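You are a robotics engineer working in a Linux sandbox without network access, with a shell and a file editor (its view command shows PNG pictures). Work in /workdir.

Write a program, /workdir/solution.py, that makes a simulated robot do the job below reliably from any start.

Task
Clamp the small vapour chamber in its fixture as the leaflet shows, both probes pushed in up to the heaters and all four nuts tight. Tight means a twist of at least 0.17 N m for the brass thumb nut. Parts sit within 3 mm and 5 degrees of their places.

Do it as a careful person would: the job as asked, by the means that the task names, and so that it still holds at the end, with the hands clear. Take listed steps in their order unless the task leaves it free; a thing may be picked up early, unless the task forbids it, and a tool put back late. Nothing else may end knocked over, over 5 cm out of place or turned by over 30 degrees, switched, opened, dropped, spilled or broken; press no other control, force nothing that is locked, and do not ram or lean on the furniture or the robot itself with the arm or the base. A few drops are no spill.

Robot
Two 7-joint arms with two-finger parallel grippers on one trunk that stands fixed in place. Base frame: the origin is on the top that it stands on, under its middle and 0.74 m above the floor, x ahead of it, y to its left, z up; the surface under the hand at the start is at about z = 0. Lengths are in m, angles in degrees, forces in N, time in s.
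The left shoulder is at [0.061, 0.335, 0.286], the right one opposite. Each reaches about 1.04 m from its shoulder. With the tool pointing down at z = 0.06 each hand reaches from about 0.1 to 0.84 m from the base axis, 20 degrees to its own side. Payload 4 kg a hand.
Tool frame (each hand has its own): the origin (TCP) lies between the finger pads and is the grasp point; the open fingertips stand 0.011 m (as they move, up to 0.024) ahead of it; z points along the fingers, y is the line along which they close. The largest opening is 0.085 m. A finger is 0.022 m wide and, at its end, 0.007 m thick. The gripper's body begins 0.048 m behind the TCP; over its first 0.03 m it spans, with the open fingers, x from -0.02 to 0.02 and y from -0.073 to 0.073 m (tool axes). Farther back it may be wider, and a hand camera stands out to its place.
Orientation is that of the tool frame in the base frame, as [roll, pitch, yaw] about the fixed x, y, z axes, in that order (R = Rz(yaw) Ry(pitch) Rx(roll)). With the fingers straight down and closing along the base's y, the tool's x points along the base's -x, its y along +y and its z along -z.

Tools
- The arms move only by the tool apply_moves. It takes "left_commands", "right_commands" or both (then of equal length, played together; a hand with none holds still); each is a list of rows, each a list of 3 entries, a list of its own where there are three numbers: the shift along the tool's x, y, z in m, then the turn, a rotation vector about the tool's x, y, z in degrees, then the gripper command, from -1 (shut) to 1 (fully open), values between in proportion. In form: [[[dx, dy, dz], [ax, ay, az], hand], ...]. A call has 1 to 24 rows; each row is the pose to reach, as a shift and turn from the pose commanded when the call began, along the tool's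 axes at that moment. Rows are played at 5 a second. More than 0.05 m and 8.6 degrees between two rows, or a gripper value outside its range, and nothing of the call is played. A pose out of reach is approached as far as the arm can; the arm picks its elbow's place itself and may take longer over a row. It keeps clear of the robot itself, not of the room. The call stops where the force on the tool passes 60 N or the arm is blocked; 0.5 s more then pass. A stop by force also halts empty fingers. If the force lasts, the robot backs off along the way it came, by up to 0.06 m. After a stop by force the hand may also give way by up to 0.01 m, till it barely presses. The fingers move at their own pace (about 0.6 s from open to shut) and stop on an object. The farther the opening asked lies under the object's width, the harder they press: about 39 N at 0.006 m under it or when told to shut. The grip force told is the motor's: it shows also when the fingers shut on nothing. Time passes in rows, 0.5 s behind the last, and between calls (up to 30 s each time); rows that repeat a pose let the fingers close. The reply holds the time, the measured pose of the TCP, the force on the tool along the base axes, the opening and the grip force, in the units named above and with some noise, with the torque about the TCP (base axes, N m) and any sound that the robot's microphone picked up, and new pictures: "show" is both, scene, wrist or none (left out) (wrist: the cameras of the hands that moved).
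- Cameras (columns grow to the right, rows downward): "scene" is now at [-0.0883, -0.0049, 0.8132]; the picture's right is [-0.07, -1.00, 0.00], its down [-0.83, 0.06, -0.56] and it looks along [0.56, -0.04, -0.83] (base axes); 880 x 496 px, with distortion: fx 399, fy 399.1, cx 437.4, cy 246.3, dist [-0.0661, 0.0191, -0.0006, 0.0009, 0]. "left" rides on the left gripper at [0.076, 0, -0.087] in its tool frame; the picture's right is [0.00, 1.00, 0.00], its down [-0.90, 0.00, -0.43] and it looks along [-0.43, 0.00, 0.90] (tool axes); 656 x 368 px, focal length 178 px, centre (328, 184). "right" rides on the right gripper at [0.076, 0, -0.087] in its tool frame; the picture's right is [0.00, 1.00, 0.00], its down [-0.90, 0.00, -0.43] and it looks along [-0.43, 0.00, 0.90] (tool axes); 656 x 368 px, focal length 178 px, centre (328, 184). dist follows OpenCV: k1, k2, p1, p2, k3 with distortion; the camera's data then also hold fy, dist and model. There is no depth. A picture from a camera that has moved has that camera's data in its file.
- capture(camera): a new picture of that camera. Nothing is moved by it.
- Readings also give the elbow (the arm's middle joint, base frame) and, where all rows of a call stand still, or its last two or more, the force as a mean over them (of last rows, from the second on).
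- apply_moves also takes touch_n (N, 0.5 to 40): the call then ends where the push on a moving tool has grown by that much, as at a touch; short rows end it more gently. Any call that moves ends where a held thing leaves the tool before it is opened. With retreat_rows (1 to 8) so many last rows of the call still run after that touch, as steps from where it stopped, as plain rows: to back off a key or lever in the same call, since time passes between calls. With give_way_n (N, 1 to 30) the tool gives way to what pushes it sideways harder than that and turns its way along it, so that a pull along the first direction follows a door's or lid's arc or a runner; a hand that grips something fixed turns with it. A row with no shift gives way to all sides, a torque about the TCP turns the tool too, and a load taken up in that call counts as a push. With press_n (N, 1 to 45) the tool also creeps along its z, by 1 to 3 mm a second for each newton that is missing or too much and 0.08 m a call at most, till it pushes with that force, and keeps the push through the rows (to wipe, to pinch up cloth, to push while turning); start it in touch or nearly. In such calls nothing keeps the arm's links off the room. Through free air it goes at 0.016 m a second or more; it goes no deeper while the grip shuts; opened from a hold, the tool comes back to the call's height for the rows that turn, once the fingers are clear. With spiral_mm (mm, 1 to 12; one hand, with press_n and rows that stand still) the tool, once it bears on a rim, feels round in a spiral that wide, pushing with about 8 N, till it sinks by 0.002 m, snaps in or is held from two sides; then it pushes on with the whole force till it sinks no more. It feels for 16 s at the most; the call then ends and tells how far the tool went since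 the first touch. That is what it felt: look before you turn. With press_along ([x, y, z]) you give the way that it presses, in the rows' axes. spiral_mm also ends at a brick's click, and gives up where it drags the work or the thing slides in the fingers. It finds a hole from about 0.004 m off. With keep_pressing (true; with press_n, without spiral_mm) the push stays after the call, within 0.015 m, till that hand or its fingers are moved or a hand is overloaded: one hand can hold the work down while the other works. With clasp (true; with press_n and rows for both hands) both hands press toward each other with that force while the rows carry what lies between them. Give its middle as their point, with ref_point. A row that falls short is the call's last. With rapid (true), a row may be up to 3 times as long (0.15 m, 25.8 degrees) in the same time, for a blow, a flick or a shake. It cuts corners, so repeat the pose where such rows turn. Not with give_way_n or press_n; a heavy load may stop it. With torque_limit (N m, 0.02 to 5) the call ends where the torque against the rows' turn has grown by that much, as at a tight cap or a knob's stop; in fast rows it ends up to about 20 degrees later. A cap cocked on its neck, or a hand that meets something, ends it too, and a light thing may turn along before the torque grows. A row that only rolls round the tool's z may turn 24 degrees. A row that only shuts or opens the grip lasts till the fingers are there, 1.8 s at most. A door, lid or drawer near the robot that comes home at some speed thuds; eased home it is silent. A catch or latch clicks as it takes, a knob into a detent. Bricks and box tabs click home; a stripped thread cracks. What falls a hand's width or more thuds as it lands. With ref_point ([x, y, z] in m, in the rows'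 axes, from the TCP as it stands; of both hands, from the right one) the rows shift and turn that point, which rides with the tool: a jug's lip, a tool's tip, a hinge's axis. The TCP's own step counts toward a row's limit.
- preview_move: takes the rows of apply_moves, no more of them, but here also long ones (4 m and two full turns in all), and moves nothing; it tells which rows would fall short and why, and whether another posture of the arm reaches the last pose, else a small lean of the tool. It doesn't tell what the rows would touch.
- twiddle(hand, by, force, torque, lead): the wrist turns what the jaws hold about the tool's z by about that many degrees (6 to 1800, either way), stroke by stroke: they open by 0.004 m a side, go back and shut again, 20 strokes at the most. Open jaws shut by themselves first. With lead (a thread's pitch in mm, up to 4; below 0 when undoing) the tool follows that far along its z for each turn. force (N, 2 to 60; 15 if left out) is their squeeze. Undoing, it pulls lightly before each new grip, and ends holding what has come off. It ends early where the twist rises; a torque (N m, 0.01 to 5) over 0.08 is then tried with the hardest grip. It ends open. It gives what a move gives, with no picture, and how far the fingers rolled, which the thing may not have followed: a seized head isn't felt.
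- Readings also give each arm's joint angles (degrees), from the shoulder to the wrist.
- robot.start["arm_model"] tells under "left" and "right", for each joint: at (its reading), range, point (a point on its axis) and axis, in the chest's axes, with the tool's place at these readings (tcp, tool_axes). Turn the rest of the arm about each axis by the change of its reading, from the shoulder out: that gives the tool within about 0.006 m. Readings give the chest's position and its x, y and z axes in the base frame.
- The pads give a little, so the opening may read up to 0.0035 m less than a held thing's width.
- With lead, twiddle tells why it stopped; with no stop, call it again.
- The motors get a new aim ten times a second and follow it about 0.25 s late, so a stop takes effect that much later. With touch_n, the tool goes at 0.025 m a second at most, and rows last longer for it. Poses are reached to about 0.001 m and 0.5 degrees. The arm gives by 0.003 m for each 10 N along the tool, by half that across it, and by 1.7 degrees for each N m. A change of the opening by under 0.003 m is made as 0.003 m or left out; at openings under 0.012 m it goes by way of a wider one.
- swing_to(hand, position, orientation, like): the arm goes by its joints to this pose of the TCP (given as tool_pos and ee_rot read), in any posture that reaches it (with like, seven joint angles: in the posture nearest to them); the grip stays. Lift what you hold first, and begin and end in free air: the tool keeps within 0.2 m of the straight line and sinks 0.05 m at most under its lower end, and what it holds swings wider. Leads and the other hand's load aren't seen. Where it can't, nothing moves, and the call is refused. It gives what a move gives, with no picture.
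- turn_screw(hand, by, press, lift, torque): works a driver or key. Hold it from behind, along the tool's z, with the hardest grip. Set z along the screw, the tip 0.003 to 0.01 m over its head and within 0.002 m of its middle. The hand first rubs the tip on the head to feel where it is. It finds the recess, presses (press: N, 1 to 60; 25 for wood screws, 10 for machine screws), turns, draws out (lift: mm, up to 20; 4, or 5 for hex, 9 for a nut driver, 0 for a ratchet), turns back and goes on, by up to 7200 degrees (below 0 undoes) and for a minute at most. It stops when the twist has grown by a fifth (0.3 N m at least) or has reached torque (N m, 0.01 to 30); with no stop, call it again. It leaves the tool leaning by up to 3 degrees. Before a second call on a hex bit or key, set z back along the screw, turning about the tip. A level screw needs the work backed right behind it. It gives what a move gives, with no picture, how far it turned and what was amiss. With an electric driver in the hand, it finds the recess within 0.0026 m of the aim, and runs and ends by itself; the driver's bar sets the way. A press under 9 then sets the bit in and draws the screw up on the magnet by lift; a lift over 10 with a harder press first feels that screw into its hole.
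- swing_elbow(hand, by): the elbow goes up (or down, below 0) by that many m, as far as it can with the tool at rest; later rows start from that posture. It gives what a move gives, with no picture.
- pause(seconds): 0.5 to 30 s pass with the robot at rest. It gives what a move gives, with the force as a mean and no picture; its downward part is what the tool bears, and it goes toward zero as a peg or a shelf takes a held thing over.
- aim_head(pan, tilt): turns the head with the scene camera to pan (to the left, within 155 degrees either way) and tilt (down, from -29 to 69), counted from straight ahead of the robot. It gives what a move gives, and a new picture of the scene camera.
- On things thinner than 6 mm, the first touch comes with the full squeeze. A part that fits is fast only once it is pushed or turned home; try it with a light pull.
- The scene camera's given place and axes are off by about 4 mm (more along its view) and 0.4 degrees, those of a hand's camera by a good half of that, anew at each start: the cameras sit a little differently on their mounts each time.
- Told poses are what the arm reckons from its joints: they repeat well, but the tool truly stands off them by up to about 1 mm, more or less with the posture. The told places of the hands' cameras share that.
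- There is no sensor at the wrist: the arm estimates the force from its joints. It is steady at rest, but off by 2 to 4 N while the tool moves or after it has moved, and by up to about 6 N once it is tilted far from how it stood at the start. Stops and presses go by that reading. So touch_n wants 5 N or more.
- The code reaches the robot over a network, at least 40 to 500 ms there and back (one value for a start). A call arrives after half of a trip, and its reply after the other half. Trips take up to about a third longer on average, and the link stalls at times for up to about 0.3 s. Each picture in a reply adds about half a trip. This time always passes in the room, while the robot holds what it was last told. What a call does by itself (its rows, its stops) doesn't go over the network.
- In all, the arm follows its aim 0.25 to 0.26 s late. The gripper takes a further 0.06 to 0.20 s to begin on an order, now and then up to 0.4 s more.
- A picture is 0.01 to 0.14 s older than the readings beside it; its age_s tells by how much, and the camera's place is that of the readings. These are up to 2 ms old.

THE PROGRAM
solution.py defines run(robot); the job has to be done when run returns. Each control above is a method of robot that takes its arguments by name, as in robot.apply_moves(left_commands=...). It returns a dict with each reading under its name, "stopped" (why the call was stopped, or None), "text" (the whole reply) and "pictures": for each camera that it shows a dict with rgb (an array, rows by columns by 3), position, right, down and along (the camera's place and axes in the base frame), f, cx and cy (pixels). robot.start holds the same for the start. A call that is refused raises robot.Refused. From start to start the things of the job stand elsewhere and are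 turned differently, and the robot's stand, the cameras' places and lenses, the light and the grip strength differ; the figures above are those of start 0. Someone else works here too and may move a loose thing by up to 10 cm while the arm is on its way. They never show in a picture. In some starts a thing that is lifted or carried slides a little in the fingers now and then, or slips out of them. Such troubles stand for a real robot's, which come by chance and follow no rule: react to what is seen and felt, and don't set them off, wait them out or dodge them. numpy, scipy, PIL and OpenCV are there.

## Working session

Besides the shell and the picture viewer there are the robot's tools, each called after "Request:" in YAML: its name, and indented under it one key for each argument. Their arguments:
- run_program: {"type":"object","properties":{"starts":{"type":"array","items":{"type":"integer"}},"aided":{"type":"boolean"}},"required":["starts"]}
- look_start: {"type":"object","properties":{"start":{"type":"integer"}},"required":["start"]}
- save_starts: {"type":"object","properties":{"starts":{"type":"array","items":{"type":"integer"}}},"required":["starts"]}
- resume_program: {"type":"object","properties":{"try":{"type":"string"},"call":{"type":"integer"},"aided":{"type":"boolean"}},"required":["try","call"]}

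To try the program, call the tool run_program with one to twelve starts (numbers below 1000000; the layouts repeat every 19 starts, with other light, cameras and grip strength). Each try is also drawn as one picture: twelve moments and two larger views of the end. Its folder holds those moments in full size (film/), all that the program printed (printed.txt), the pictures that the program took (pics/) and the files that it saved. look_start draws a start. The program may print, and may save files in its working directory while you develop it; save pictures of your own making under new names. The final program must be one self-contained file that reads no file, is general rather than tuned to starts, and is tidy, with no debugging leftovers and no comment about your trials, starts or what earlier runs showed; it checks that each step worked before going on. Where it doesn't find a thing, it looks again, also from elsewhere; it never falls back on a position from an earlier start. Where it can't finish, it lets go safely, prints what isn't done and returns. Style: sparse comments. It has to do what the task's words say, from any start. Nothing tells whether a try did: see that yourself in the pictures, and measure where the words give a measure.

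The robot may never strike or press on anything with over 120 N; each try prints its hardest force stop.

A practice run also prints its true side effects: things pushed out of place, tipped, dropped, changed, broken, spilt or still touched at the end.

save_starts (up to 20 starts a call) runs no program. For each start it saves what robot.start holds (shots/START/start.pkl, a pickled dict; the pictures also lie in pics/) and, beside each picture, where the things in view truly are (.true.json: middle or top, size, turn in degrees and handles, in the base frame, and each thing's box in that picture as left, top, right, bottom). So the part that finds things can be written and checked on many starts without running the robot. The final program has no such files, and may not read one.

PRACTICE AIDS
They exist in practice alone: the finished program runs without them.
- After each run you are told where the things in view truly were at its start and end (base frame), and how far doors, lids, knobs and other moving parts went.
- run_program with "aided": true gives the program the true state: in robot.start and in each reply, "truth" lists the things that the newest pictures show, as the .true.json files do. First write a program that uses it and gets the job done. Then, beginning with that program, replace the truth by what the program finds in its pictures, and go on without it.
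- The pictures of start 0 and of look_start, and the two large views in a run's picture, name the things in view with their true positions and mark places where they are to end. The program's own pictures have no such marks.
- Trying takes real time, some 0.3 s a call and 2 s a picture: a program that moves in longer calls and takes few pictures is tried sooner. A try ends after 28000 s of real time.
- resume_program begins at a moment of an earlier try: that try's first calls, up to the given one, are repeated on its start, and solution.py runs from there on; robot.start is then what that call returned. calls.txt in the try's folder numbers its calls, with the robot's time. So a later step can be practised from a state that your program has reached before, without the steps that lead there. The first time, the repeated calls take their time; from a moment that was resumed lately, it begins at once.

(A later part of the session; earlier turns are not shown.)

```bash
cd /workdir; cat src/b_vision.py; cat tmp/inject2.py tmp/st2.py tmp/replan.py
```

```text
# ---------------------------------------------------------------- pictures

NO_BOXES = np.zeros((0, 4, 4))
OPPONENT = np.array([[0.25, 0.35, 0.2], [1.1, -1.1, 0.0], [0.35, 0.35, -0.7]], np.float32)
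FLAT = (20, 20, 0, 0, 0, 20)


def sample(image, uv, how=cv2.INTER_LINEAR):
    """The image at points given as (rows, columns, 2)."""
    return cv2.remap(image, np.ascontiguousarray(uv, np.float32), None, how, borderMode=cv2.BORDER_REPLICATE)


class View:
    """A picture, balanced on the green mat and sorted by colour, with the pose of its camera."""

    def __init__(self, picture, screens=NO_BOXES):
        self.focal = np.array([picture["f"], picture.get("fy", picture["f"])])
        self.centre = np.array([picture["cx"], picture["cy"]]) - 0.5
        self.pose = frame(*np.multiply(picture["position"], 1000))
        self.pose[:3, :3] = Rotation.from_matrix(np.c_[picture["right"], picture["down"], picture["along"]]).as_matrix()
        self.screens = screens
        rgb = np.asarray(picture["rgb"], np.float32)
        if picture.get("dist") is not None:
            lens = np.array([[self.focal[0], 0, self.centre[0]], [0, self.focal[1], self.centre[1]], [0, 0, 1]])
            rgb = cv2.undistort(rgb, lens, np.asarray(picture["dist"], float))
        self.size = np.array(rgb.shape[1::-1])
        self.sort_colours(cv2.GaussianBlur(rgb, (0, 0), 0.6))

    def sort_colours(self, rgb):
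        red, blue = (np.log((rgb[..., k] + 6) / (rgb[..., 1] + 6)) for k in (0, 2))
        green = (red < -0.12) & (red + blue < -0.25) & (blue < 0.15) & (blue > -0.6) & (rgb[..., 1] > 35)
        if green.mean() > 0.02:
            cast = np.exp([-0.31 - np.median(red[green]), 0, -0.16 - np.median(blue[green])])
            gains = cast * 120 / np.median(rgb[..., 1][green])
        else:
            gains = np.ones(3)
        glare = rgb[..., 1] > 235
        rgb = rgb * gains.astype(np.float32)
        self.image = rgb @ OPPONENT.T
        hue, depth, value = cv2.split(cv2.cvtColor(cv2.GaussianBlur(rgb, (0, 0), 0.6), cv2.COLOR_RGB2HSV))
        hue = wrap(hue - 90) + 90
        warm = (depth > 0.17) & (depth * value > 14)
        mat = (hue > 95) & (hue < 190) & (depth > 0.085) & (depth * value > 7) & (value > 22) & ~glare
        self.depth, self.value = depth, value
        self.colours = {
            "mat": mat,
            "red": warm & (hue < 19),
            "copper": warm & (hue > 14) & (hue < 37),
            "yellow": warm & (hue > 35) & (hue < 68),
            "pale": (depth < 0.17) & (value > 60) & ~mat | glare,
            "glare": glare,
            "gleam": glare | (value > 190) & (hue < 68) & (depth > 0.08),
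            "black": (value < 45) & ~mat & ~warm | (value < 150) & (depth < 0.3) & (hue > 200),
        }

    @property
    def eye(self):
        return self.pose[:3, 3]

    def behind(self, *boxes):
        """This view with more things that hide what lies behind them."""
        view = copy.copy(self)
        view.screens = np.concatenate([self.screens, *boxes])
        return view

    def project(self, points):
        local = (points - self.eye) @ self.pose[:3, :3]
        return local[..., :2] / np.maximum(local[..., 2:], 1) * self.focal + self.centre

    def ground(self, uv, z):
        """Where the rays of these pixels meet the level z."""
        uv = np.atleast_2d(uv)
        rays = np.c_[(uv - self.centre) / self.focal, np.ones(len(uv))] @ self.pose[:3, :3].T
        return self.eye + rays * (z - self.eye[2]) / np.minimum(rays[:, 2:], -1e-3)

    def sees(self, points, margin=3, screened=True):
        uv = self.project(points)
        within = ((uv > margin) & (uv < self.size - 1 - margin)).all(1)
        return within & ~hidden(points, self.eye, self.screens) if screened else within

    def at(self, points):
        """The rows and columns at which points show."""
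        uv = np.clip(np.round(self.project(points)), 0, self.size - 1).astype(int)
        return uv[..., 1], uv[..., 0]

    def has(self, colour, points):
        return self.colours[colour][self.at(points)]

    def cover(self, boxes, labels=1):
        """A map of what the boxes take up in the picture, with the label of the topmost."""
        picture = np.zeros(self.size[::-1], np.uint8)
        for points, label in sorted(zip(corners(boxes), np.broadcast_to(labels, len(boxes))), key=lambda b: b[0][:, 2].max()):
            if ((points - self.eye) @ self.pose[:3, 2]).min() > 10:
                cv2.fillConvexPoly(picture, cv2.convexHull(np.round(self.project(points)).astype(np.int32)), int(label))
        return picture

    def pixel(self, point):
        """The size of a pixel at that point."""
        return max(1.0, (point - self.eye) @ self.pose[:3, 2]) / self.focal[0]

    def edges(self, shape, pose):
        """The visible edge points of a shape, with their pixels, normals and lengths in the picture."""
        points, steps = shape.edges(apply(inv(pose), self.eye))
        points, steps = apply(pose, points), steps @ pose[:3, :3].T
        seen = self.sees(points)
        points, steps = points[seen], steps[seen]
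        uv = self.project(points)
        along = self.project(points + steps) - uv
        length = norm(along, axis=1) + 1e-9
        return points, uv, along[:, ::-1] * (1, -1) / length[:, None], length

    def contrast(self, uv, normals, half=0.75, how=cv2.INTER_LINEAR):
        return norm(sample(self.image, uv + half * normals, how) - sample(self.image, uv - half * normals, how), axis=-1)

    def nearest_edges(self, uv, normals, reach):
        """How far along each normal the likeliest edge lies, and how much it counts."""
        offsets = np.arange(-reach - 1, reach + 1.01, 0.25)
        strength = self.contrast(uv[:, None] + normals[:, None] * offsets[:, None], normals[:, None], 0.5, cv2.INTER_CUBIC)
        before, middle, after = strength[:, :-2], strength[:, 1:-1], strength[:, 2:]
        merit = middle * np.exp(-0.5 * (offsets[1:-1] / (0.7 * reach)) ** 2) * (middle >= before) * (middle >= after)
        rows, best = np.arange(len(uv)), merit.argmax(1)
        a, b, c = before[rows, best], middle[rows, best], after[rows, best]
        shift = offsets[1:-1][best] + 0.125 * (a - c) / np.minimum(a - 2 * b + c, -1e-6)
        return shift, np.clip((b - 4) / 12, 0, 1) * (merit[rows, best] > 0)


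def edge_equations(shape, pose, view, reach):
    """Linear equations for the shift and turn of a shape, with their errors and weights."""
    points, uv, normals, length = view.edges(shape, pose)
    if len(points) < 4:
        return np.zeros((0, 6)), np.zeros(0), np.zeros(0)
    error, weight = view.nearest_edges(uv, normals, reach)
    slope = np.stack([((view.project(points + 0.1 * a) - uv) * normals).sum(1) * 10 for a in (X, Y, Z)], 1)
    return np.c_[slope, np.radians(np.cross(points - pose[:3, 3], slope))], error, weight * np.minimum(length, 1.5)


def fit(shape, pose, views, freedom=FLAT, reach=3.0, axes=np.eye(3)):
    """Moves a shape till its edges lie on those in the views.

    freedom tells how far off its shift and turn along the axes may be.
    """
    basis = np.kron(np.eye(2), axes) * freedom
    total = np.zeros(6)
    for width in (reach, max(1.5, 0.6 * reach), max(1.2, 0.35 * reach), 1.2, 1.0):
        rows, error, weight = (np.concatenate(a) for a in zip(*(edge_equations(shape, pose, v, width) for v in views)))
        rows = rows @ basis
        step = np.zeros(6)
        for _ in range(4):
            trust = 1.5 * weight / (1 + ((error - rows @ step) / (0.35 * width)) ** 2)
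            step = np.linalg.solve(rows.T * trust @ rows + np.eye(6), rows.T * trust @ error - total)
        total += step
        pose = moved(pose, *np.split(basis @ step, 2))
    return pose


def support(shape, pose, view):
    """The share of a shape's visible edges that the picture bears out."""
    points, uv, normals, length = view.edges(shape, pose)
    if length.sum() < 10:
        return 0.0
    error, weight = view.nearest_edges(uv, normals, 1.5)
    return float(np.average(weight * np.exp(-0.5 * (error / 0.6) ** 2), weights=length))


def best_match(shape, poses, shifts, view, half=1.0):
    """Of the poses, each tried at all the shifts, the one that lies best on the picture's edges."""
    best = (0.0, poses[0])
    for pose in poses:
        points, _, normals, length = view.edges(shape, pose)
        if len(points) < 4:
            continue
        some = slice(None, None, 1 + len(points) // 120)
        strength = view.contrast(view.project(points[some] + shifts[:, None]), normals[some], half)
        scores = strength / (strength + 40) @ length[some] / length[some].sum()
        if scores.max() > best[0]:
            best = (scores.max(), moved(pose, shifts[scores.argmax()]))
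    return best[1]


def lattice(reach, step, first=X, second=Y):
    ticks = np.arange(-round(reach / step), round(reach / step) + 1) * step
    return np.array([a * first + b * second for a in ticks for b in ticks])


# ---------------------------------------------------------------- finding things

COLOUR = {"cradle": "red", "heater": "copper", "chamber": "copper", "probe": "yellow", "nut": "yellow",
          "sleeve": "pale", "sink": "black"}
SHINY = ("heater", "chamber", "nut")
AREAS = {"cradle": (1500, 8000), "heater": (120, 1500), "chamber": (1200, 7000), "probe": (200, 1600),
         "nut": (130, 1600), "sleeve": (60, 1100), "sink": (4000, 26000)}
CLOSE = 1.3


class Part:
    """A part as last seen: how sure that was, the size of a pixel on it, and whether it was studied from all sides."""

    def __init__(self, kind, pose, score=1.0, pixel=1.0, studied=False):
        self.kind, self.pose, self.score, self.pixel, self.studied = kind, pose, score, pixel, studied
        self.shape = SHAPES[kind]

    @property
    def merit(self):
        return self.score - 0.15 * self.pixel + 0.3 * self.studied

    @property
    def sure(self):
        return self.studied or self.score > 0.55

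    @property
    def on_mat(self):
        return resting(self.kind, self.pose) and self.spot[2] - rest_height(self.kind, self.pose) < 3.5

    @property
    def upright(self):
        return nearest_twin(self.kind, self.pose, np.eye(4))[2, 2] > 0.999

    @property
    def boxes(self):
        return self.pose @ self.shape.boxes

    @property
    def spot(self):
        return self.pose[:3, 3]

    def gone(self, view):
        """Whether a view shows bare mat in its place."""
        points = np.r_[upper_face(self.kind, self.pose), self.spot + level(circle(3 * view.pixel(self.spot), 8), 0)]
        seen = view.sees(points)
        return view.pixel(self.spot) < 2.6 and seen.mean() > 0.7 and view.has("mat", points[seen]).mean() > 0.85

    def overlaps(self, other):
        doubt = 4 * max(self.pixel, other.pixel)
        if self.kind == other.kind:
            return distance(self.pose, other.pose) < self.shape.half[:2].min() + doubt
        if self.studied or other.studied:
            return gap(self.boxes[:1], other.boxes[:1]) < -3
        return any((np.abs(apply(inv(a.pose), b.spot))[:2] < a.shape.half[:2] + doubt).all()
                   for a, b in ((self, other), (other, self)))


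@functools.cache
def skin(kind):
    """Points on the faces of a part's body, and their normals."""
    if SYMMETRY[kind]:
        faces = [(lattice(0.7, 0.35, *np.delete(np.eye(3), k, 0)) + s * np.eye(3)[k], s * np.eye(3)[k]) for k in range(3) for s in (1, -1)]
    else:
        faces = [(level(circle(0.76, 16), s), s * Z) for s in (1, -1)]
        faces += [(0.95 * out + np.outer(np.linspace(-0.75, 0.75, 5), Z), out) for out in level(circle(1), 0)]
    return (np.concatenate([apply(SHAPES[kind].boxes[0], points) for points, _ in faces]),
            np.concatenate([np.tile(normal, (len(points), 1)) for points, normal in faces]))


def upper_face(kind, pose):
    """The points on a part that look up. Its other sides may mirror the mat."""
    points, normals = skin(kind)
    up = normals @ pose[2, :3]
    return apply(pose, points[up > 0.85 * up.max()])


def surroundings(kind, pose, view):
    """Pixels just outside the outline of a part."""
    points = np.concatenate([SHAPES[kind].body, *corners(SHAPES[kind].screens)])
    hull = cv2.convexHull(view.project(apply(pose, points)).astype(np.float32))[:, 0]
    rim = np.concatenate([np.linspace(a, b, 2 + int(norm(b - a) / 2))[1:] for a, b in zip(hull, np.roll(hull, 1, 0))])
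    outward = rim - rim.mean(0)
    uv = np.clip(np.round(rim + 3.5 * outward / (norm(outward, axis=1, keepdims=True) + 1e-9)), 0, view.size - 1).astype(int)
    return uv[:, 1], uv[:, 0]


def coloured(kind, pose, view):
    """How well the colour on top of a part agrees with the view, where it shows."""
    points = upper_face(kind, pose)
    seen, own = view.sees(points), view.has(COLOUR[kind], points) | (kind in SHINY) & view.has("gleam", points)
    if kind == "heater" and pose[2, 2] < -0.7:
        own = view.has("pale", points)
    return min(1.0, (own & seen).sum() / (0.75 * max(seen.sum(), 0.5 * len(seen))))


def base_mark(pose, view):
    """Whether a white strip shows along the top of a heater just where it lies on its side and has its base."""
    up = np.abs(pose[2, :3]).argmax()
    strips = {}
    for out, sense in itertools.product(np.delete(np.arange(3), up), (1, -1)):
        a, b, c = np.eye(3)[[up, out, 3 - up - out]]
        line = 1.5 * Z + 9.7 * np.sign(pose[2, up]) * a + np.outer(np.arange(-7, 8, 2), c)
        white = np.max([view.has("pale", apply(pose, line + sense * far * b)) for far in (11.2, 12)], 0)
        strips[out, sense] = white.mean()
    base = strips.pop((2, -1), 1)
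    return (0.4 + 0.6 * base) * (1 - 0.5 * max(strips.values()) ** 2)


def hollow(middle, radius, view):
    """How much darker a spot on a level face is than a ring around it, from 0 to 1."""
    light = sample(view.value, view.project(middle + level(np.r_[[(0, 0)], circle(radius, 8)], 0))[None])[0]
    return np.clip((1 - light[0] / (np.median(light[1:]) + 1)) / 0.25, 0, 1)


def marks(kind, pose, view):
    """Tells like parts and stances apart by their bores, pockets, base, label and tube."""
    if kind == "chamber":
        label = min(1.0, 2 * view.has("pale", apply(pose, lattice(1, 0.5, 9 * X, 2.5 * Y) + (0, -16, 2))).mean())
        tube = apply(pose, [(x, 12, 0) for x in range(44, 54, 2)])
        return 0.4 + 0.4 * (label if pose[2, 2] > 0 else 0.3) + 0.2 * (1 - view.has("mat", tube).mean())
    mark = base_mark(pose, view) if kind == "heater" and pose[2, 2] > -0.7 else 1.0
    if kind == "sink" or tilt_of(pose) > 30:
        return mark
    top = SHAPES[kind].half[2] * Z
    if kind == "cradle":
        hole = np.mean([hollow(apply(pose, x * X) + top, 17, view) for x in POCKETS])
        return 0.7 + 0.3 * hole if pose[2, 2] > 0 else 1 - 0.5 * hole
    hole = hollow(pose[:3, 3] + top, 5.5, view)
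    return mark * (1 - 0.5 * hole if SYMMETRY[kind] else 0.6 + 0.4 * hole)


def shown(kind, pose, view):
    return view.sees(apply(pose, SHAPES[kind].body), 0).mean()


def likeness(kind, pose, view):
    """How well edges and colours in the view agree with such a part in that pose, from 0 to 1."""
    return np.sqrt(support(SHAPES[kind], pose, view) * shown(kind, pose, view)) * coloured(kind, pose, view) * marks(kind, pose, view)


def stances(kind, yaws):
    """The ways in which a part may be found, in groups of like poses."""
    turns = np.arange(0, 180, 12.0)
    if not SYMMETRY[kind]:
        return [[frame()], [frame(yaw=a, roll=90) for a in turns]]
    if kind == "heater":
        return [[frame(yaw=a / 2) for a in turns]]
    return [[frame(yaw=a + end) for a in yaws] for end in ((0, 180) if SYMMETRY[kind] == 360 else (0,))]


def steady(kind, pose):
    """The freedom of a part that keeps its height and its tilt."""
    return 20, 20, 0, 0, 0, 20 * (SYMMETRY[kind] > 0 or tilt_of(pose) > 30)


def reading(kind, pose, view):
    """A part in that pose, rated by the view. One that stands square and apart on the mat is the likelier."""
    around, pixel = surroundings(kind, pose, view), view.pixel(pose[:3, 3])
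    apart = (1 - 0.8 * view.colours[COLOUR[kind]][around].mean()) * min(1.0, 0.5 + view.colours["mat"][around].mean())
    odd = tilt_of(pose) > 1 or pose[2, 3] > SHAPES[kind].half[2] + 4
    return Part(kind, pose, likeness(kind, pose, view) * apart * (1 if not odd else 0.85 if pixel < CLOSE else 0.5), pixel)


def seen_again(part, view):
    """A known part as a closer view shows it. One that was studied keeps the way it lies."""
    freedom = steady(part.kind, part.pose) if part.on_mat else (1, 1, 0, 0, 0, 1)
    again = reading(part.kind, fit(part.shape, part.pose, [view], freedom), view)
    again.studied = part.studied and again.score > 0.4 * part.score
    return again


def recognise(kind, spot, yaw, view):
    """The best reading of a patch at that spot as a part of this kind."""
    shape, pixel = SHAPES[kind], view.pixel(spot)
    size = shape.half.max()
    shifts = lattice(max(4.0, 2 * pixel, 0.2 * size), max(0.9 * pixel, 0.035 * size))
    parts = []
    for group in stances(kind, yaw + np.arange(-12, 13, 4.0)):
        poses = [moved(p, (spot[0], spot[1], rest_height(kind, p))) for p in group]
        parts.append(reading(kind, fit(shape, best_match(shape, poses, shifts, view), [view], steady(kind, poses[0]), 2), view))
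    best = max(parts, key=lambda p: p.score)
    if kind == "chamber" and 0.1 < best.score < 0.85 and pixel < 2:
        best = max(parts + list(propped(best, view)), key=lambda p: p.score)
    return best


def propped(part, view):
    """Readings of a flat part that lies partly or wholly on something."""
    for roll, pitch in ((0, 0), (20, 0), (-20, 0), (0, 11), (0, -11), (15, 8), (15, -8), (-15, 8), (-15, -8)):
        pose = part.pose @ frame(pitch=pitch, roll=roll)
        height = rest_height(part.kind, pose) if roll or pitch else REST_TOP
        pose[:3, 3] = view.ground(view.project(part.spot), height)[0]
        pose = best_match(part.shape, [pose @ frame(yaw=a) for a in (-8, -4, 0, 4, 8)], lattice(4, part.pixel), view)
        pose = fit(part.shape, pose, [view], (5, 5, 5, 8, 8, 5), 3)
        lowest = pose[2, 3] - rest_height(part.kind, pose)
        if abs(lowest) < 3.5 and tilt_of(pose) > 4 or abs(lowest - REST_TOP) < 5 and tilt_of(pose) < 5:
            for end in (0, 180):
                yield reading(part.kind, fit(part.shape, pose @ frame(yaw=end), [view], (2, 2, 3, 3, 3, 2), 1.5), view)


def patches(view, colour, known):
    """The outlines of the patches of a colour outside the known things, and of the holes in them."""
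    mask = view.colours[colour].astype(np.uint8)
    if colour in ("pale", "black"):
        mask = cv2.morphologyEx(mask, cv2.MORPH_OPEN, np.ones((2, 2) if colour == "pale" else (3, 3), np.uint8))
    if colour != "pale":
        mask = cv2.morphologyEx(mask, cv2.MORPH_CLOSE, np.ones((3, 3), np.uint8))
    outlines = cv2.findContours(mask * ~known, cv2.RETR_LIST, cv2.CHAIN_APPROX_NONE)[0]
    holes = cv2.findContours(view.colours[colour].astype(np.uint8), cv2.RETR_LIST, cv2.CHAIN_APPROX_NONE)[0]
    return [[c[:, 0].astype(float) for c in found if len(c) >= 4 and sense * cv2.contourArea(c, True) > 0]
            for found, sense in ((outlines, -1), (holes, 1))]


def proposals(view, kind, known):
    """Spots, each with a yaw, where a part of this kind may be."""
    half, apart, found = SHAPES[kind].half[2], max(4.0, 0.2 * SHAPES[kind].half.max()), []
    for colour in [COLOUR[kind]] + ["glare"] * (kind in SHINY):
        outlines, holes = patches(view, colour, known)
        tries = [(c, share * half, AREAS[kind]) for c in outlines for share in (1.1, 2)]
        tries += [(c, 2 * half, (6, 90)) for c in holes if not SYMMETRY[kind]]
        for contour, height, (least, most) in tries:
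            rim = view.ground(contour, height)[:, :2].astype(np.float32)
            middle, sides, angle = cv2.minAreaRect(rim)
            spot = np.r_[middle, half]
            if least < cv2.contourArea(cv2.convexHull(rim)) < most and all(norm(spot - s) > apart for s, _ in found):
                found.append((spot, angle + 90 * (sides[0] < sides[1])))
    return found


def sifted(parts):
    """The parts that have no better rival in their place."""
    kept = []
    for part in sorted(parts, key=lambda p: -p.score - 0.3 * p.studied):
        if part.score > 0.12 and not any(part.overlaps(other) for other in kept):
            kept.append(part)
    return kept


def find_fixture(view):
    """The fixture's two poses, since its front is hard to tell, and how sure they are: a grey oblong on green."""
    step = 4
    xs, ys = np.arange(-100, 1100, step), np.arange(-750, 750, step)
    points = np.stack([*np.meshgrid(xs, ys, indexing="ij"), np.full((len(xs), len(ys)), PLATE_TOP)], -1)
    seen = view.sees(points.reshape(-1, 3)).reshape(points.shape[:2])
    grey, mat = ((view.has(c, points) & seen).astype(np.float32) for c in ("pale", "mat"))
    cells = np.stack(np.meshgrid(*[np.arange(-38, 39) * step] * 2, indexing="ij"), -1)
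    best = (0.0, frame())
    for yaw in range(0, 180, 4):
        outside = (np.abs(cells @ frame(yaw=yaw)[:2, :2]) - (75, 90)).max(2)
        face, border = ((outside < -2) & (outside > -22)).astype(np.float32), ((outside > 5) & (outside < 20)).astype(np.float32)
        scores = cv2.filter2D(grey, -1, face / face.sum()) * cv2.filter2D(mat, -1, border / border.sum())
        i, j = np.unravel_index(scores.argmax(), scores.shape)
        if scores[i, j] > best[0]:
            best = (scores[i, j], frame(xs[i], ys[j], 0, yaw))
    return [fit(PLATE, best[1] @ frame(yaw=end) @ frame(23), [view], reach=4) for end in (0, 180)], float(best[0])


def find_leaflet(view, fixture):
    """The pose of the leaflet behind the fixture, and how sure it is: a pale sheet on green."""
    up, across = (SHEET[3] - SHEET[0]) / norm(SHEET[3] - SHEET[0]), np.linspace(-190, 190, 12)

    def border(margin):
        foot = [SHEET[0] * Z + y * Y - margin * up for y in across]
        return np.array(foot + [SHEET[0] * Z + s * (210 + margin) * Y + t * up for s in (1, -1) for t in range(20, 200, 25)])

    inner, outer = np.r_[border(-4), border(-12)], np.r_[border(6), border(16)]
    shifts = (lattice(150, 6) + 190 * X) @ fixture[:3, :3].T
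    best = (0.0, fixture @ frame(120))
    for yaw in range(-24, 25, 2):
        pose = fixture @ frame(yaw=yaw)
        scores = (view.has("pale", apply(pose, inner) + shifts[:, None]).mean(1)
                  * view.has("mat", apply(pose, outer) + shifts[:, None]).mean(1))
        if scores.max() > best[0]:
            best = (scores.max(), moved(pose, shifts[scores.argmax()]))
    return fit(LEAFLET, best[1], [view], reach=2), float(best[0])

CHANCES = dict(sleeve=0.75, nut=0.5, heater=0.6, probe=0.6, chamber=0.0, cradle=0.0, sink=0.0)
plain_carry = Job.carry
def carry(self, plan):
    rng = STATE.setdefault('rng', np.random.default_rng(int(abs(self.bench.fixture[0, 3]) * 1e4) % 100000))
    count, arm, b = STATE.setdefault('drops', collections.Counter()), plan.arm, self.bench
    plain_carry(self, plan)
    if not plan.step or count[plan.step.name]: return
    count[plan.step.name] += 1
    if rng.random() > CHANCES[plan.part.kind]: return
    room, now = self.room(arm), arm.aim @ plan.held
    for _ in range(300):
        xy = rng.uniform((-92, -84), (45, 84))
        turn = np.cross(Z, arm.aim[:3, 0]) * rng.choice([0, 0, 48, -48]) * (plan.part.kind != 'probe')
        pose = moved(now, apply(b.fixture, (*xy, 0)) - now[:3, 3], turn)
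        for z in range(22, 104, 3):
            goal = at_height(pose, z) @ inv(plan.held)
            if clearance(arm, goal, plan.grasp.width + 10, room, arm.load) > 2.5: break
        else: continue
        if arm.slack(goal) > 10 and (z < 45 or rng.random() < 0.12) and self.route(arm, arm.aim, goal, plan.grasp.width, arm.load): break
    else: return
    self.go(arm, goal)
    arm.grip(arm.holding + 10); arm.drop_load()
    say('INJECTED', plan.step.name, xy, z, norm(turn))
    raise Trouble('the part has slipped out of the fingers')
Job.carry = carry
"""study on all logged cases where a true stray is within 170 of the spot (or N=no truth sample); parallel"""
import sys; sys.path.insert(0,"/workdir"); sys.path.insert(0,"/workdir/tmp")
from st import *
from multiprocessing import Pool
def one(a):
    run,n,es,kind,spot=a
    b=bench_of(es[-1]); vs=[view(e) for e in es]; t0=time.process_time(); p=b.study(kind,spot,vs)
    T=[x for x in truth_of(es,kind,b) if norm((np.array(x[1]['centre'])*1e3-spot)[:2])<175]; T.sort(key=lambda x:norm(np.array(x[1]['centre'])*1e3-(p.spot if p else spot)))
    msg=f'{run[:3]}_{run.split("start")[1]}:{n} {kind} '+(f's{p.score:.2f} F{apply(inv(b.fixture),centre(p)).round()} t{true_tilt(p.pose):.0f}' if p else 'NONE')
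    bad=p is not None and p.score>.25
    if T:
        t=T[0][1]; c=np.array(t['centre'])*1e3; msg+=f" | F{apply(inv(b.fixture),c).round()} t{t['tilt']}"; bad=True
        if p:
            dt=abs(true_tilt(p.pose)-t['tilt']); dt=min(dt,abs(180-true_tilt(p.pose)-t['tilt'])) if kind=='sleeve' else dt*(kind!='probe')
            bad=norm(centre(p)-c)>(10 if kind=='sink' else 3.5) or dt>12 or p.score<.27
    return bad,msg+' BAD'*bool(bad)+f' {time.process_time()-t0:.0f}s'
if __name__=='__main__':
    jobs=[]; verbose='-v' in sys.argv
    for a in [a for a in sys.argv[1:] if a[0]!='-']:
        run,_,ns=a.partition(':'); seen=collections.Counter()
        for n,es,kind,spot in cases(run):
            if ns and str(n) not in ns.split(','): continue
            b=bench_of(es[-1])
            if not b.on_bench(spot): continue
            T=[x for x in truth_of(es,kind,b) if norm((np.array(x[1]['centre'])*1e3-spot)[:2])<170]
            key=(kind,tuple(np.round(T[0][1]['centre'],2)) if T else None); seen[key]+=1
            if seen[key]<=4 or ns: jobs.append((run,n,es,kind,spot))
    with Pool(2) as pool: R=pool.map(one,jobs,1)
    for bad,msg in R:
        if bad or verbose: print(msg)
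    print(sum(b for b,_ in R),'bad of',len(R))
"""rebuild the job at a logged call: replan.job_at(RUN, n)"""
import sys; sys.path.insert(0,"/workdir"); sys.path.insert(0,"/workdir/tmp")
from dv import *
from st import bench_of
import time
class R:
    class Refused(Exception): pass
    def __init__(s): s.start=pickle.load(open('/workdir/shots/0/start.pkl','rb'))
    def preview_move(s,**k): return {}
def job_at(run,n):
    L=[e for e in logs(run) if e['n']<=n]; e=L[-1]; j=Job(R()); j.bench=bench_of(e)
    for a in j.arms: a.aim=a.pose=a.home
    j.active=j.arms[e['side']=='right']; j.active.aim=j.active.pose=e['tool']
    for v in [view(x) for x in L if x['file']][:40]: j.bench.bare|=v.sees(j.bench.cells)&v.has('mat',j.bench.cells)
    return j
if __name__=='__main__':
    j=job_at(sys.argv[1],int(sys.argv[2])); b=j.bench; kind=sys.argv[3]
    0 and print([(p.kind,p.spot.round().tolist(),round(p.score,2)) for p in b.loose if p.score>.25])
    p=b.candidates(kind)[0]; print('free',[s.round().tolist() for s in b.free_spots(p)][:20])
    print('places',len(list(itertools.islice(j.places(p,np.eye(4)),16)))); t=time.time(); q=j.plan(p,b.open_steps(kind)[0]); print(q and (q.cost,q.place[:3,3]),time.time()-t)
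```

```bash
cd /workdir; cp -r src tmp/src_v6; cat tmp/sub.py; cat tmp/st.py | head -60; cat tmp/harness.py; grep -n "nut\|sleeve" runs/021_start7/printed.txt | tail -20; ls runs/021_start7
```

```text
def sub(f,a,b):
    f={'A':'a_geometry','V':'b_vision','W':'b_wstudy','C':'c_motion','P':'d_plan','B':'e_bench','J':'f_job'}[f]; f=f'/workdir/src/{f}.py'
    s=open(f).read(); assert s.count(a)==1,(f,a,s.count(a)); open(f,'w').write(s.replace(a,b))
"""re-run study on logged locate views: st.py RUN[:n,n] ..."""
import sys; sys.path.insert(0,"/workdir")
from dv import *
import time
def bench_of(e):
    b=Bench(e['fixture'],e['leaflet'],[(0,0),(61,335),(61,-335)]); b.done=[s for s in STEPS if s.name in e['done']]; b.loose=[Part(*x) for x in e['loose']]; return b
def cases(run):
    L=logs(run); out=[]
    for line in open(f'/workdir/runs/{run}/trace.txt'):
        w=line.split()
        if len(w)>3 and w[2]=='study':
            import re
            n=int(w[0]); es=[e for e in L if (out[-1][0] if out else 0)<e['n']<=n][-3:]; es=[e for e in es if 'locate' in e['tag']]
            out.append([n,es,w[3].split('[')[0],np.array(re.findall(r'-?[\d.]+',line.split('[')[1].split(']')[0]),float)])
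    return [c for c in out if c[2] in NEEDED and c[1] and all(e['file'] for e in c[1])]
def truth_of(es,kind,b):
    T={}
    for e in es:
        for n,P,t in truths(e):
            if n==kind: T[tuple(P[:3,3].round(-1))]=(P,t)
    return [(P,t) for P,t in T.values() if not any(s.kind==kind and norm(b.seat(s)[:3,3]-P[:3,3])<4 for s in b.done) and not any(p.kind==kind and p.score>.55 and p.on_mat and distance(p.pose,P)<6 for p in b.loose)]
def true_tilt(P): return np.degrees(np.arccos(np.clip(P[2,2],-1,1)))
def centre(part):
    return apply(part.pose,dict(probe=(24,0,0),chamber=(7,0,0),sink=(0,0,12)).get(part.kind,(0,0,0)))
if __name__=='__main__':
  ims=[]
  for a in sys.argv[1:]:
    run,_,ns=a.partition(':')
    for n,es,kind,spot in cases(run):
        if ns and str(n) not in ns.split(','): continue
        b=bench_of(es[-1]); vs=[view(e) for e in es]; t0=time.time(); p=b.study(kind,spot,vs)
        T=truth_of(es,kind,b); T.sort(key=lambda x:norm(np.array(x[1]['centre'])*1e3-(p.spot if p else spot)))
        msg=f'{run} {n} {kind} '+(f's{p.score:.2f} F{apply(inv(b.fixture),p.spot).round()} tilt{true_tilt(p.pose):.0f}' if p else 'NONE')
        bad=True
        if T:
            t=T[0][1]; c=np.array(t['centre'])*1e3; msg+=f" | true F{apply(inv(b.fixture),c).round()} tilt{t['tilt']}"
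            if p:
                dt=abs(true_tilt(p.pose)-t['tilt']); dt=min(dt,abs(180-true_tilt(p.pose)-t['tilt'])) if kind=='sleeve' else dt*(kind!='probe')
                msg+=f' err{norm(centre(p)-c):.1f}'; bad=norm(centre(p)-c)>3 or dt>8 or p.score<.3
        print(msg,f'{time.time()-t0:.0f}s','BAD'*bool(bad),flush=True)
        if ns:
            c=c if T else p.spot if p else spot; R=int(max(45,1.4*norm(SHAPES[kind].half)))
            ims+=[cv2.resize(show(v,c,R,max(1,220//R),[v.edges(p.shape,p.pose)[0]] if p else []),(400,400)) for v in vs]+[np.zeros((400,400,3),np.uint8)]*(3-len(vs))
  if ims: save(ims,3)


import pickle, time, sys, traceback
np.set_printoptions(precision=1, suppress=True, linewidth=200)
LOG, STATE = [], {'t': 0.0, 'n': 0}
def print(*a):
    import builtins; builtins.print(*a); say('PRINT', *a)
def say(*a):
    import builtins
    with open('trace.txt', 'a') as f: builtins.print(f"{STATE['n']:4d} {STATE['t']:6.1f}", *a, file=f)
def rel(a, b):
    d = inv(a) @ b
    return np.r_[d[:3, 3], turn_between(np.eye(4), d)]
def brief(x):
    if isinstance(x, Arm): return x.side[0].upper()
    if isinstance(x, Step): return x.name
    if isinstance(x, Part): return f'{x.kind}{x.spot} y{yaw_of(x.pose):.0f} t{tilt_of(x.pose):.0f} s{x.score:.2f} p{x.pixel:.1f}' + 'S' * bool(x.studied)
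    if isinstance(x, Plan): return f'<{brief(x.arm)} c{x.cost:.1f} {brief(x.part)} w{x.grasp.width} t{slant(x.pick@x.grasp.offset):.0f},{slant(x.place@x.grasp.offset):.0f} {x.step.name if x.step else "via"+brief(x.place)}{" ENTERED"*x.entered}>'
    if isinstance(x, np.ndarray) and x.shape == (4, 4): return f'{x[:3, 3]}y{yaw_of(x):.0f}t{tilt_of(x):.0f}'
    if isinstance(x, np.ndarray) and x.size < 8: return str(x)
    if isinstance(x, (str, int, float, bool, np.bool_, type(None))): return str(x)[:12]
    return ''
class Spy:
    def __init__(self, robot): self.r = robot; self.start = robot.start; self.Refused = robot.Refused
    def __getattr__(self, name):
        def call(**k):
            STATE['n'] += 1
            try: r = STATE.get('inject', lambda r, name, k: None)(self.r, name, k) or getattr(self.r, name)(**k)
            except self.r.Refused as e:
                say('REFUSED', name, str(e)[:200]); raise
            STATE['t'] = r.get('time', STATE['t']); STATE['reply'] = r
            odd = {a: b for a, b in r.items() if not a.startswith(('left', 'right', 'chest', 'head', 'time', 'text', 'pictures', 'truth', 'stopped', 'taken'))}
            if name == 'preview_move':
                if 'every row' not in r['text']: say('PREVIEW', r['text'][:220].replace('\n', ' '))
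            elif r.get('stopped') or odd:
                s = 'left' if 'left_commands' in k or k.get('hand') == 'left' else 'right'
                if not ('touch_n' in k and 'as was asked' in str(r['stopped']) and not odd):
                    say('  .', name, str(r.get('stopped'))[:160], str(odd)[:300], r.get(s + '_tool_pos'), r.get(s + '_force'), r.get(s + '_moment'), r.get(s + '_gripper_width'))
            if name in ('swing_to', 'aim_head'): say('  .', name, k)
            return r
        return call
def traced(cls, name, after=None):
    f = getattr(cls, name)
    def g(self, *a, **k):
        t0 = time.process_time()
        try: r = f(self, *a, **k)
        except Trouble as e:
            say('TROUBLE in', name, e); raise
        text = after(self, r, *a) if after else ' '.join(map(brief, a)) + ' -> ' + brief(r)
        if text: say(name, text, f'cpu{time.process_time() - t0:.0f}' * (time.process_time() - t0 > 3))
        return r
    setattr(cls, name, g)
def logged(self, view):
    job = STATE['job']; fr = sys._getframe(2); names = []
    plan = None
    while fr:
        if fr.f_code.co_name not in ('g', 'look', 'call'): names.append(fr.f_code.co_name)
        plan = plan or fr.f_locals.get('plan')
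        fr = fr.f_back
    LOG.append(dict(tag='/'.join(names[:4]), n=STATE['n'], side=self.side, told=view.tool @ CAMERA, pose=view.pose, tool=view.tool, width=self.width,
                    truth=STATE['reply'].get('truth'), fixture=job.bench.fixture, leaflet=job.bench.leaflet, done=[s.name for s in job.bench.done],
                    loose=[(p.kind, p.pose, p.score, p.pixel, p.studied) for p in job.bench.loose],
                    plan=plan and dict(kind=plan.part.kind, pick=plan.pick, place=plan.place, held=plan.held.copy(), step=plan.step and plan.step.name)))
    pickle.dump(LOG, open('log.pkl', 'wb'))
def census(job):
    return ' '.join(f'{k}:' + ','.join(f'{p.score:.1f}' for p in job.bench.candidates(k) if p.score > 0.25) for k in NEEDED)
def instrument():
    traced(Arm, 'look', logged)
    traced(Arm, 'feel', lambda s, r, goal, *a: norm(rel(goal, s.pose)[:3]) > 4.2 and f'{rel(goal, s.pose)} F{s.force}')
    traced(Job, 'gauge', lambda s, r, arm: f'{brief(arm)} {brief(s.bench.fixture)} leaflet {brief(s.bench.leaflet)} mount {np.median(arm.mounts, 0)} {census(s)}')
    traced(Job, 'plan', lambda s, r, part, *a: brief(r) if r else 'NONE ' + brief(part))
    traced(Job, 'agrees', lambda s, r, plan, part, v: (not r or part.score < 0.6) and f'{r} {brief(part)}')
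    traced(Job, 'take', lambda s, r, plan: f'w{plan.arm.width:.1f} held {rel(inv(plan.grasp.offset), plan.held)} j{plan.arm.joints.round()}')
    traced(Job, 'check_hold', lambda s, r, plan: norm(rel(inv(plan.grasp.offset), plan.held)) > 1.2 and f'w{plan.arm.width:.1f} {rel(inv(plan.grasp.offset), plan.held)}')
    traced(Job, 'insert', lambda s, r, plan: f'{plan.step.name} {rel(plan.place, plan.arm.pose @ plan.held)}')
    for n in ('glance', 'follow', 'straighten', 'audit'): traced(Job, n)
    for n in ('set_down', 'put_aside', 'screw'): traced(Job, n, lambda *a: '.')
    traced(Job, 'go', lambda *a: None)
    traced(Bench, 'sits', lambda s, r, step, v: None if r or r is None else f'{step.name} False')
    def studied(s, part, kind, spot, views):
        F = lambda c: apply(inv(s.fixture), c).round()
        near = [f"{F(np.multiply(t['centre'], 1000))}t{t['tilt']}" for t in STATE['reply'].get('truth') or [] if t['name'].endswith(kind) and norm(np.multiply(t['centre'], 1000)[:2] - spot[:2]) < 200]
        mid = part and apply(part.pose, dict(probe=(24, 0, 0), chamber=(7, 0, 0), sink=(0, 0, 12)).get(kind, (0, 0, 0)))
        return f'{kind} {spot} ' + (f'F{F(mid)}t{np.degrees(np.arccos(np.clip(part.pose[2, 2], -1, 1))):.0f} s{part.score:.2f}' if part else 'NONE') + ' TRUTH ' + ' '.join(near)
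    traced(Bench, 'study', studied)
    init = Job.__init__
    def keep(self, robot): init(self, robot); STATE['job'] = self
    Job.__init__ = keep
plain_run = run
def run(robot):
    instrument()
    try: plain_run(Spy(robot))
    except Exception: say(traceback.format_exc()); print(traceback.format_exc()[-600:])
    say('END cpu', round(time.process_time()))
6:Trying again: no sleeve can be taken.
calls.txt
film
film.png
log.pkl
pics
printed.txt
solution.py
trace.txt
```

```bash
cd /workdir; grep -n "screw\|twiddle\|insert nut\|insert sleeve" runs/021_start7/trace.txt | cut -c1-200 | tail -48
```

```text
171:1067 1994.9 insert sleeve 4 [ 0.1 -0.1  0.4 -0.1 -0.   0.1] 
174:1086 2023.2 insert nut 1 [-0.3 -0.3  6.3  0.1  0.1 -0.2] 
175:1087 2085.5   . twiddle None {'fingers rolled': 900.0, 'strokes': 6} [0.2924, -0.0281, 0.1136] [1.6, -0.6, 0.2] [-0.07, 0.27, -0.04] 0.0374
176:1088 2149.6   . twiddle None {'fingers rolled': 890.0, 'strokes': 6} [0.2923, -0.0284, 0.1116] [1.1, 0.9, -1.3] [-0.23, 0.28, -0.05] 0.0374
177:1089 2198.8   . twiddle the twist at the wrist rose to the torque asked for {'fingers rolled': 373.0, 'strokes': 5} [0.2921, -0.028, 0.1106] [2.8, -0.1, -1.2] [-0.1, 0.54, -0.07] 0.0364
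178:1089 2198.8 screw . 
192:1183 2352.1 insert nut 2 [ 0.1  0.   5.9 -0.1  0.  -0. ] 
193:1184 2414.2   . twiddle None {'fingers rolled': 890.0, 'strokes': 6} [0.348, -0.1525, 0.1114] [0.3, 0.5, -0.3] [-0.19, 0.01, 0.2] 0.0381
194:1185 2485.8   . twiddle None {'fingers rolled': 890.0, 'strokes': 6} [0.3483, -0.1521, 0.1095] [1.3, -0.3, -0.7] [-0.03, 0.11, 0.18] 0.0381
195:1186 2535.2   . twiddle the twist at the wrist rose to the torque asked for {'fingers rolled': 373.0, 'strokes': 5} [0.3482, -0.1519, 0.109] [0.4, -1.3, -0.5] [0.16, -0.15, 0.17] 0.0374
196:1186 2535.2 screw . 
210:1271 2662.7 insert nut 3 [-0.5  0.2  6.6 -0.   0.  -0.1] 
211:1272 2724.6   . twiddle None {'fingers rolled': 890.0, 'strokes': 6} [0.348, -0.0279, 0.1133] [1.0, -0.1, 0.2] [-0.12, 0.08, 0.18] 0.0381
212:1273 2796.7   . twiddle None {'fingers rolled': 900.0, 'strokes': 6} [0.3479, -0.0278, 0.1119] [1.0, 0.9, -1.3] [-0.09, 0.07, 0.3] 0.0381
213:1274 2886.4   . twiddle None {'fingers rolled': 608.0, 'strokes': 9} [0.3483, -0.0277, 0.1116] [1.5, 0.7, -0.3] [-0.1, -0.2, 0.19] 0.0374
214:1275 2898.3   . twiddle the twist at the wrist rose to the torque asked for {'fingers rolled': 2.0, 'strokes': 2} [0.3482, -0.0279, 0.1109] [-0.6, 1.0, -0.8] [-0.06, -0.35, 0.32] 0.0367
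215:1275 2898.3 screw . 
218:1303 2944.1 insert nut 4 [-0.6  0.4  6.1  0.2 -0.2  0.2] 
219:1304 3007.6   . twiddle None {'fingers rolled': 840.0, 'strokes': 6} [0.292, -0.1525, 0.1129] [-0.6, 1.2, -0.5] [-0.4, -0.05, -0.06] 0.0374
220:1305 3067.3   . twiddle None {'fingers rolled': 720.0, 'strokes': 5} [0.2919, -0.1524, 0.111] [0.5, 0.2, -1.5] [-0.23, 0.4, -0.02] 0.0374
221:1306 3132.3   . twiddle the twist at the wrist rose to the torque asked for {'fingers rolled': 604.0, 'strokes': 6} [0.2917, -0.1522, 0.1088] [1.6, 0.0, -2.0] [-0.13, 0.42, -0.01] 0.0364
222:1306 3132.3 screw . 
226:1321 3153.8 insert nut 1 [ 0.  -0.3  0.1  0.2 -0.3  0.2] 
227:1322 3167.0   . twiddle the twist at the wrist rose to the torque asked for {'fingers rolled': 22.0, 'strokes': 2} [0.2921, -0.0282, 0.109] [1.8, 0.0, -1.3] [-0.18, 0.47, -0.11] 0.0374
228:1322 3167.0 screw . 
232:1335 3184.7 insert nut 2 [-0.1  0.7  0.4 -0.  -0.1 -0.3] 
233:1336 3197.5   . twiddle the twist at the wrist rose to the torque asked for {'fingers rolled': 17.0, 'strokes': 2} [0.3477, -0.1521, 0.1096] [2.4, 1.2, -0.3] [-0.36, 0.53, -0.11] 0.0374
234:1336 3197.5 screw . 
238:1348 3211.1 insert nut 3 [-0.3  0.8  0.2  0.1  0.   0.1] 
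239:1349 3223.0   . twiddle the twist at the wrist rose to the torque asked for {'fingers rolled': 2.0, 'strokes': 2} [0.3479, -0.0282, 0.1087] [0.7, 1.2, -0.7] [-0.4, 0.28, -0.12] 0.0374
240:1349 3223.0 screw . 
244:1361 3236.6 insert nut 4 [-0.   0.4 -0.  -0.  -0.1 -0.3] 
245:1362 3248.7   . twiddle the twist at the wrist rose to the torque asked for {'fingers rolled': 2.0, 'strokes': 2} [0.2923, -0.1522, 0.1093] [2.0, 1.0, -1.3] [-0.3, 0.45, -0.16] 0.0374
246:1362 3248.7 screw . 
250:1375 3267.4 insert nut 1 [ 0.  -0.2  0.2 -0.   0.1  0.1] 
251:1376 3291.0   . twiddle None {'fingers rolled': 360.0, 'strokes': 3} [0.2923, -0.0279, 0.1102] [1.6, 1.1, -0.9] [-0.31, 0.4, -0.04] 0.0374
252:1377 3326.4   . twiddle the twist at the wrist rose to the torque asked for {'fingers rolled': 172.0, 'strokes': 5} [0.2926, -0.0279, 0.1104] [1.0, 1.1, -1.8] [-0.35, 0.22, -0.05] 0.0374
253:1377 3326.4 screw . 
257:1389 3340.0 insert nut 2 [-0.1  0.5  0.3 -0.   0.1  0.2] 
258:1390 3352.8   . twiddle the twist at the wrist rose to the torque asked for {'fingers rolled': 17.0, 'strokes': 2} [0.3482, -0.152, 0.1092] [1.1, 1.1, -1.7] [-0.34, 0.35, 0.08] 0.0374
259:1390 3352.8 screw . 
263:1403 3368.4 insert nut 3 [-0.3  0.7  0.   0.2  0.2  0.1] 
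264:1404 3380.2   . twiddle the twist at the wrist rose to the torque asked for {'fingers rolled': 2.0, 'strokes': 2} [0.3486, -0.0282, 0.1094] [1.0, 0.0, -0.2] [-0.11, 0.33, -0.14] 0.0374
265:1404 3380.2 screw . 
269:1416 3393.6 insert nut 4 [-0.2  0.4  0.2  0.   0.1 -0.2] 
270:1417 3434.7   . twiddle None {'fingers rolled': 360.0, 'strokes': 5} [0.2915, -0.1518, 0.1108] [0.4, 0.9, -1.6] [-0.36, 0.15, -0.1] 0.0381
271:1418 3455.8   . twiddle the twist at the wrist rose to the torque asked for {'fingers rolled': 11.0, 'strokes': 2} [0.2918, -0.1519, 0.1107] [1.0, 1.0, -2.0] [-0.36, 0.31, -0.13] 0.0374
272:1418 3455.8 screw . 
```

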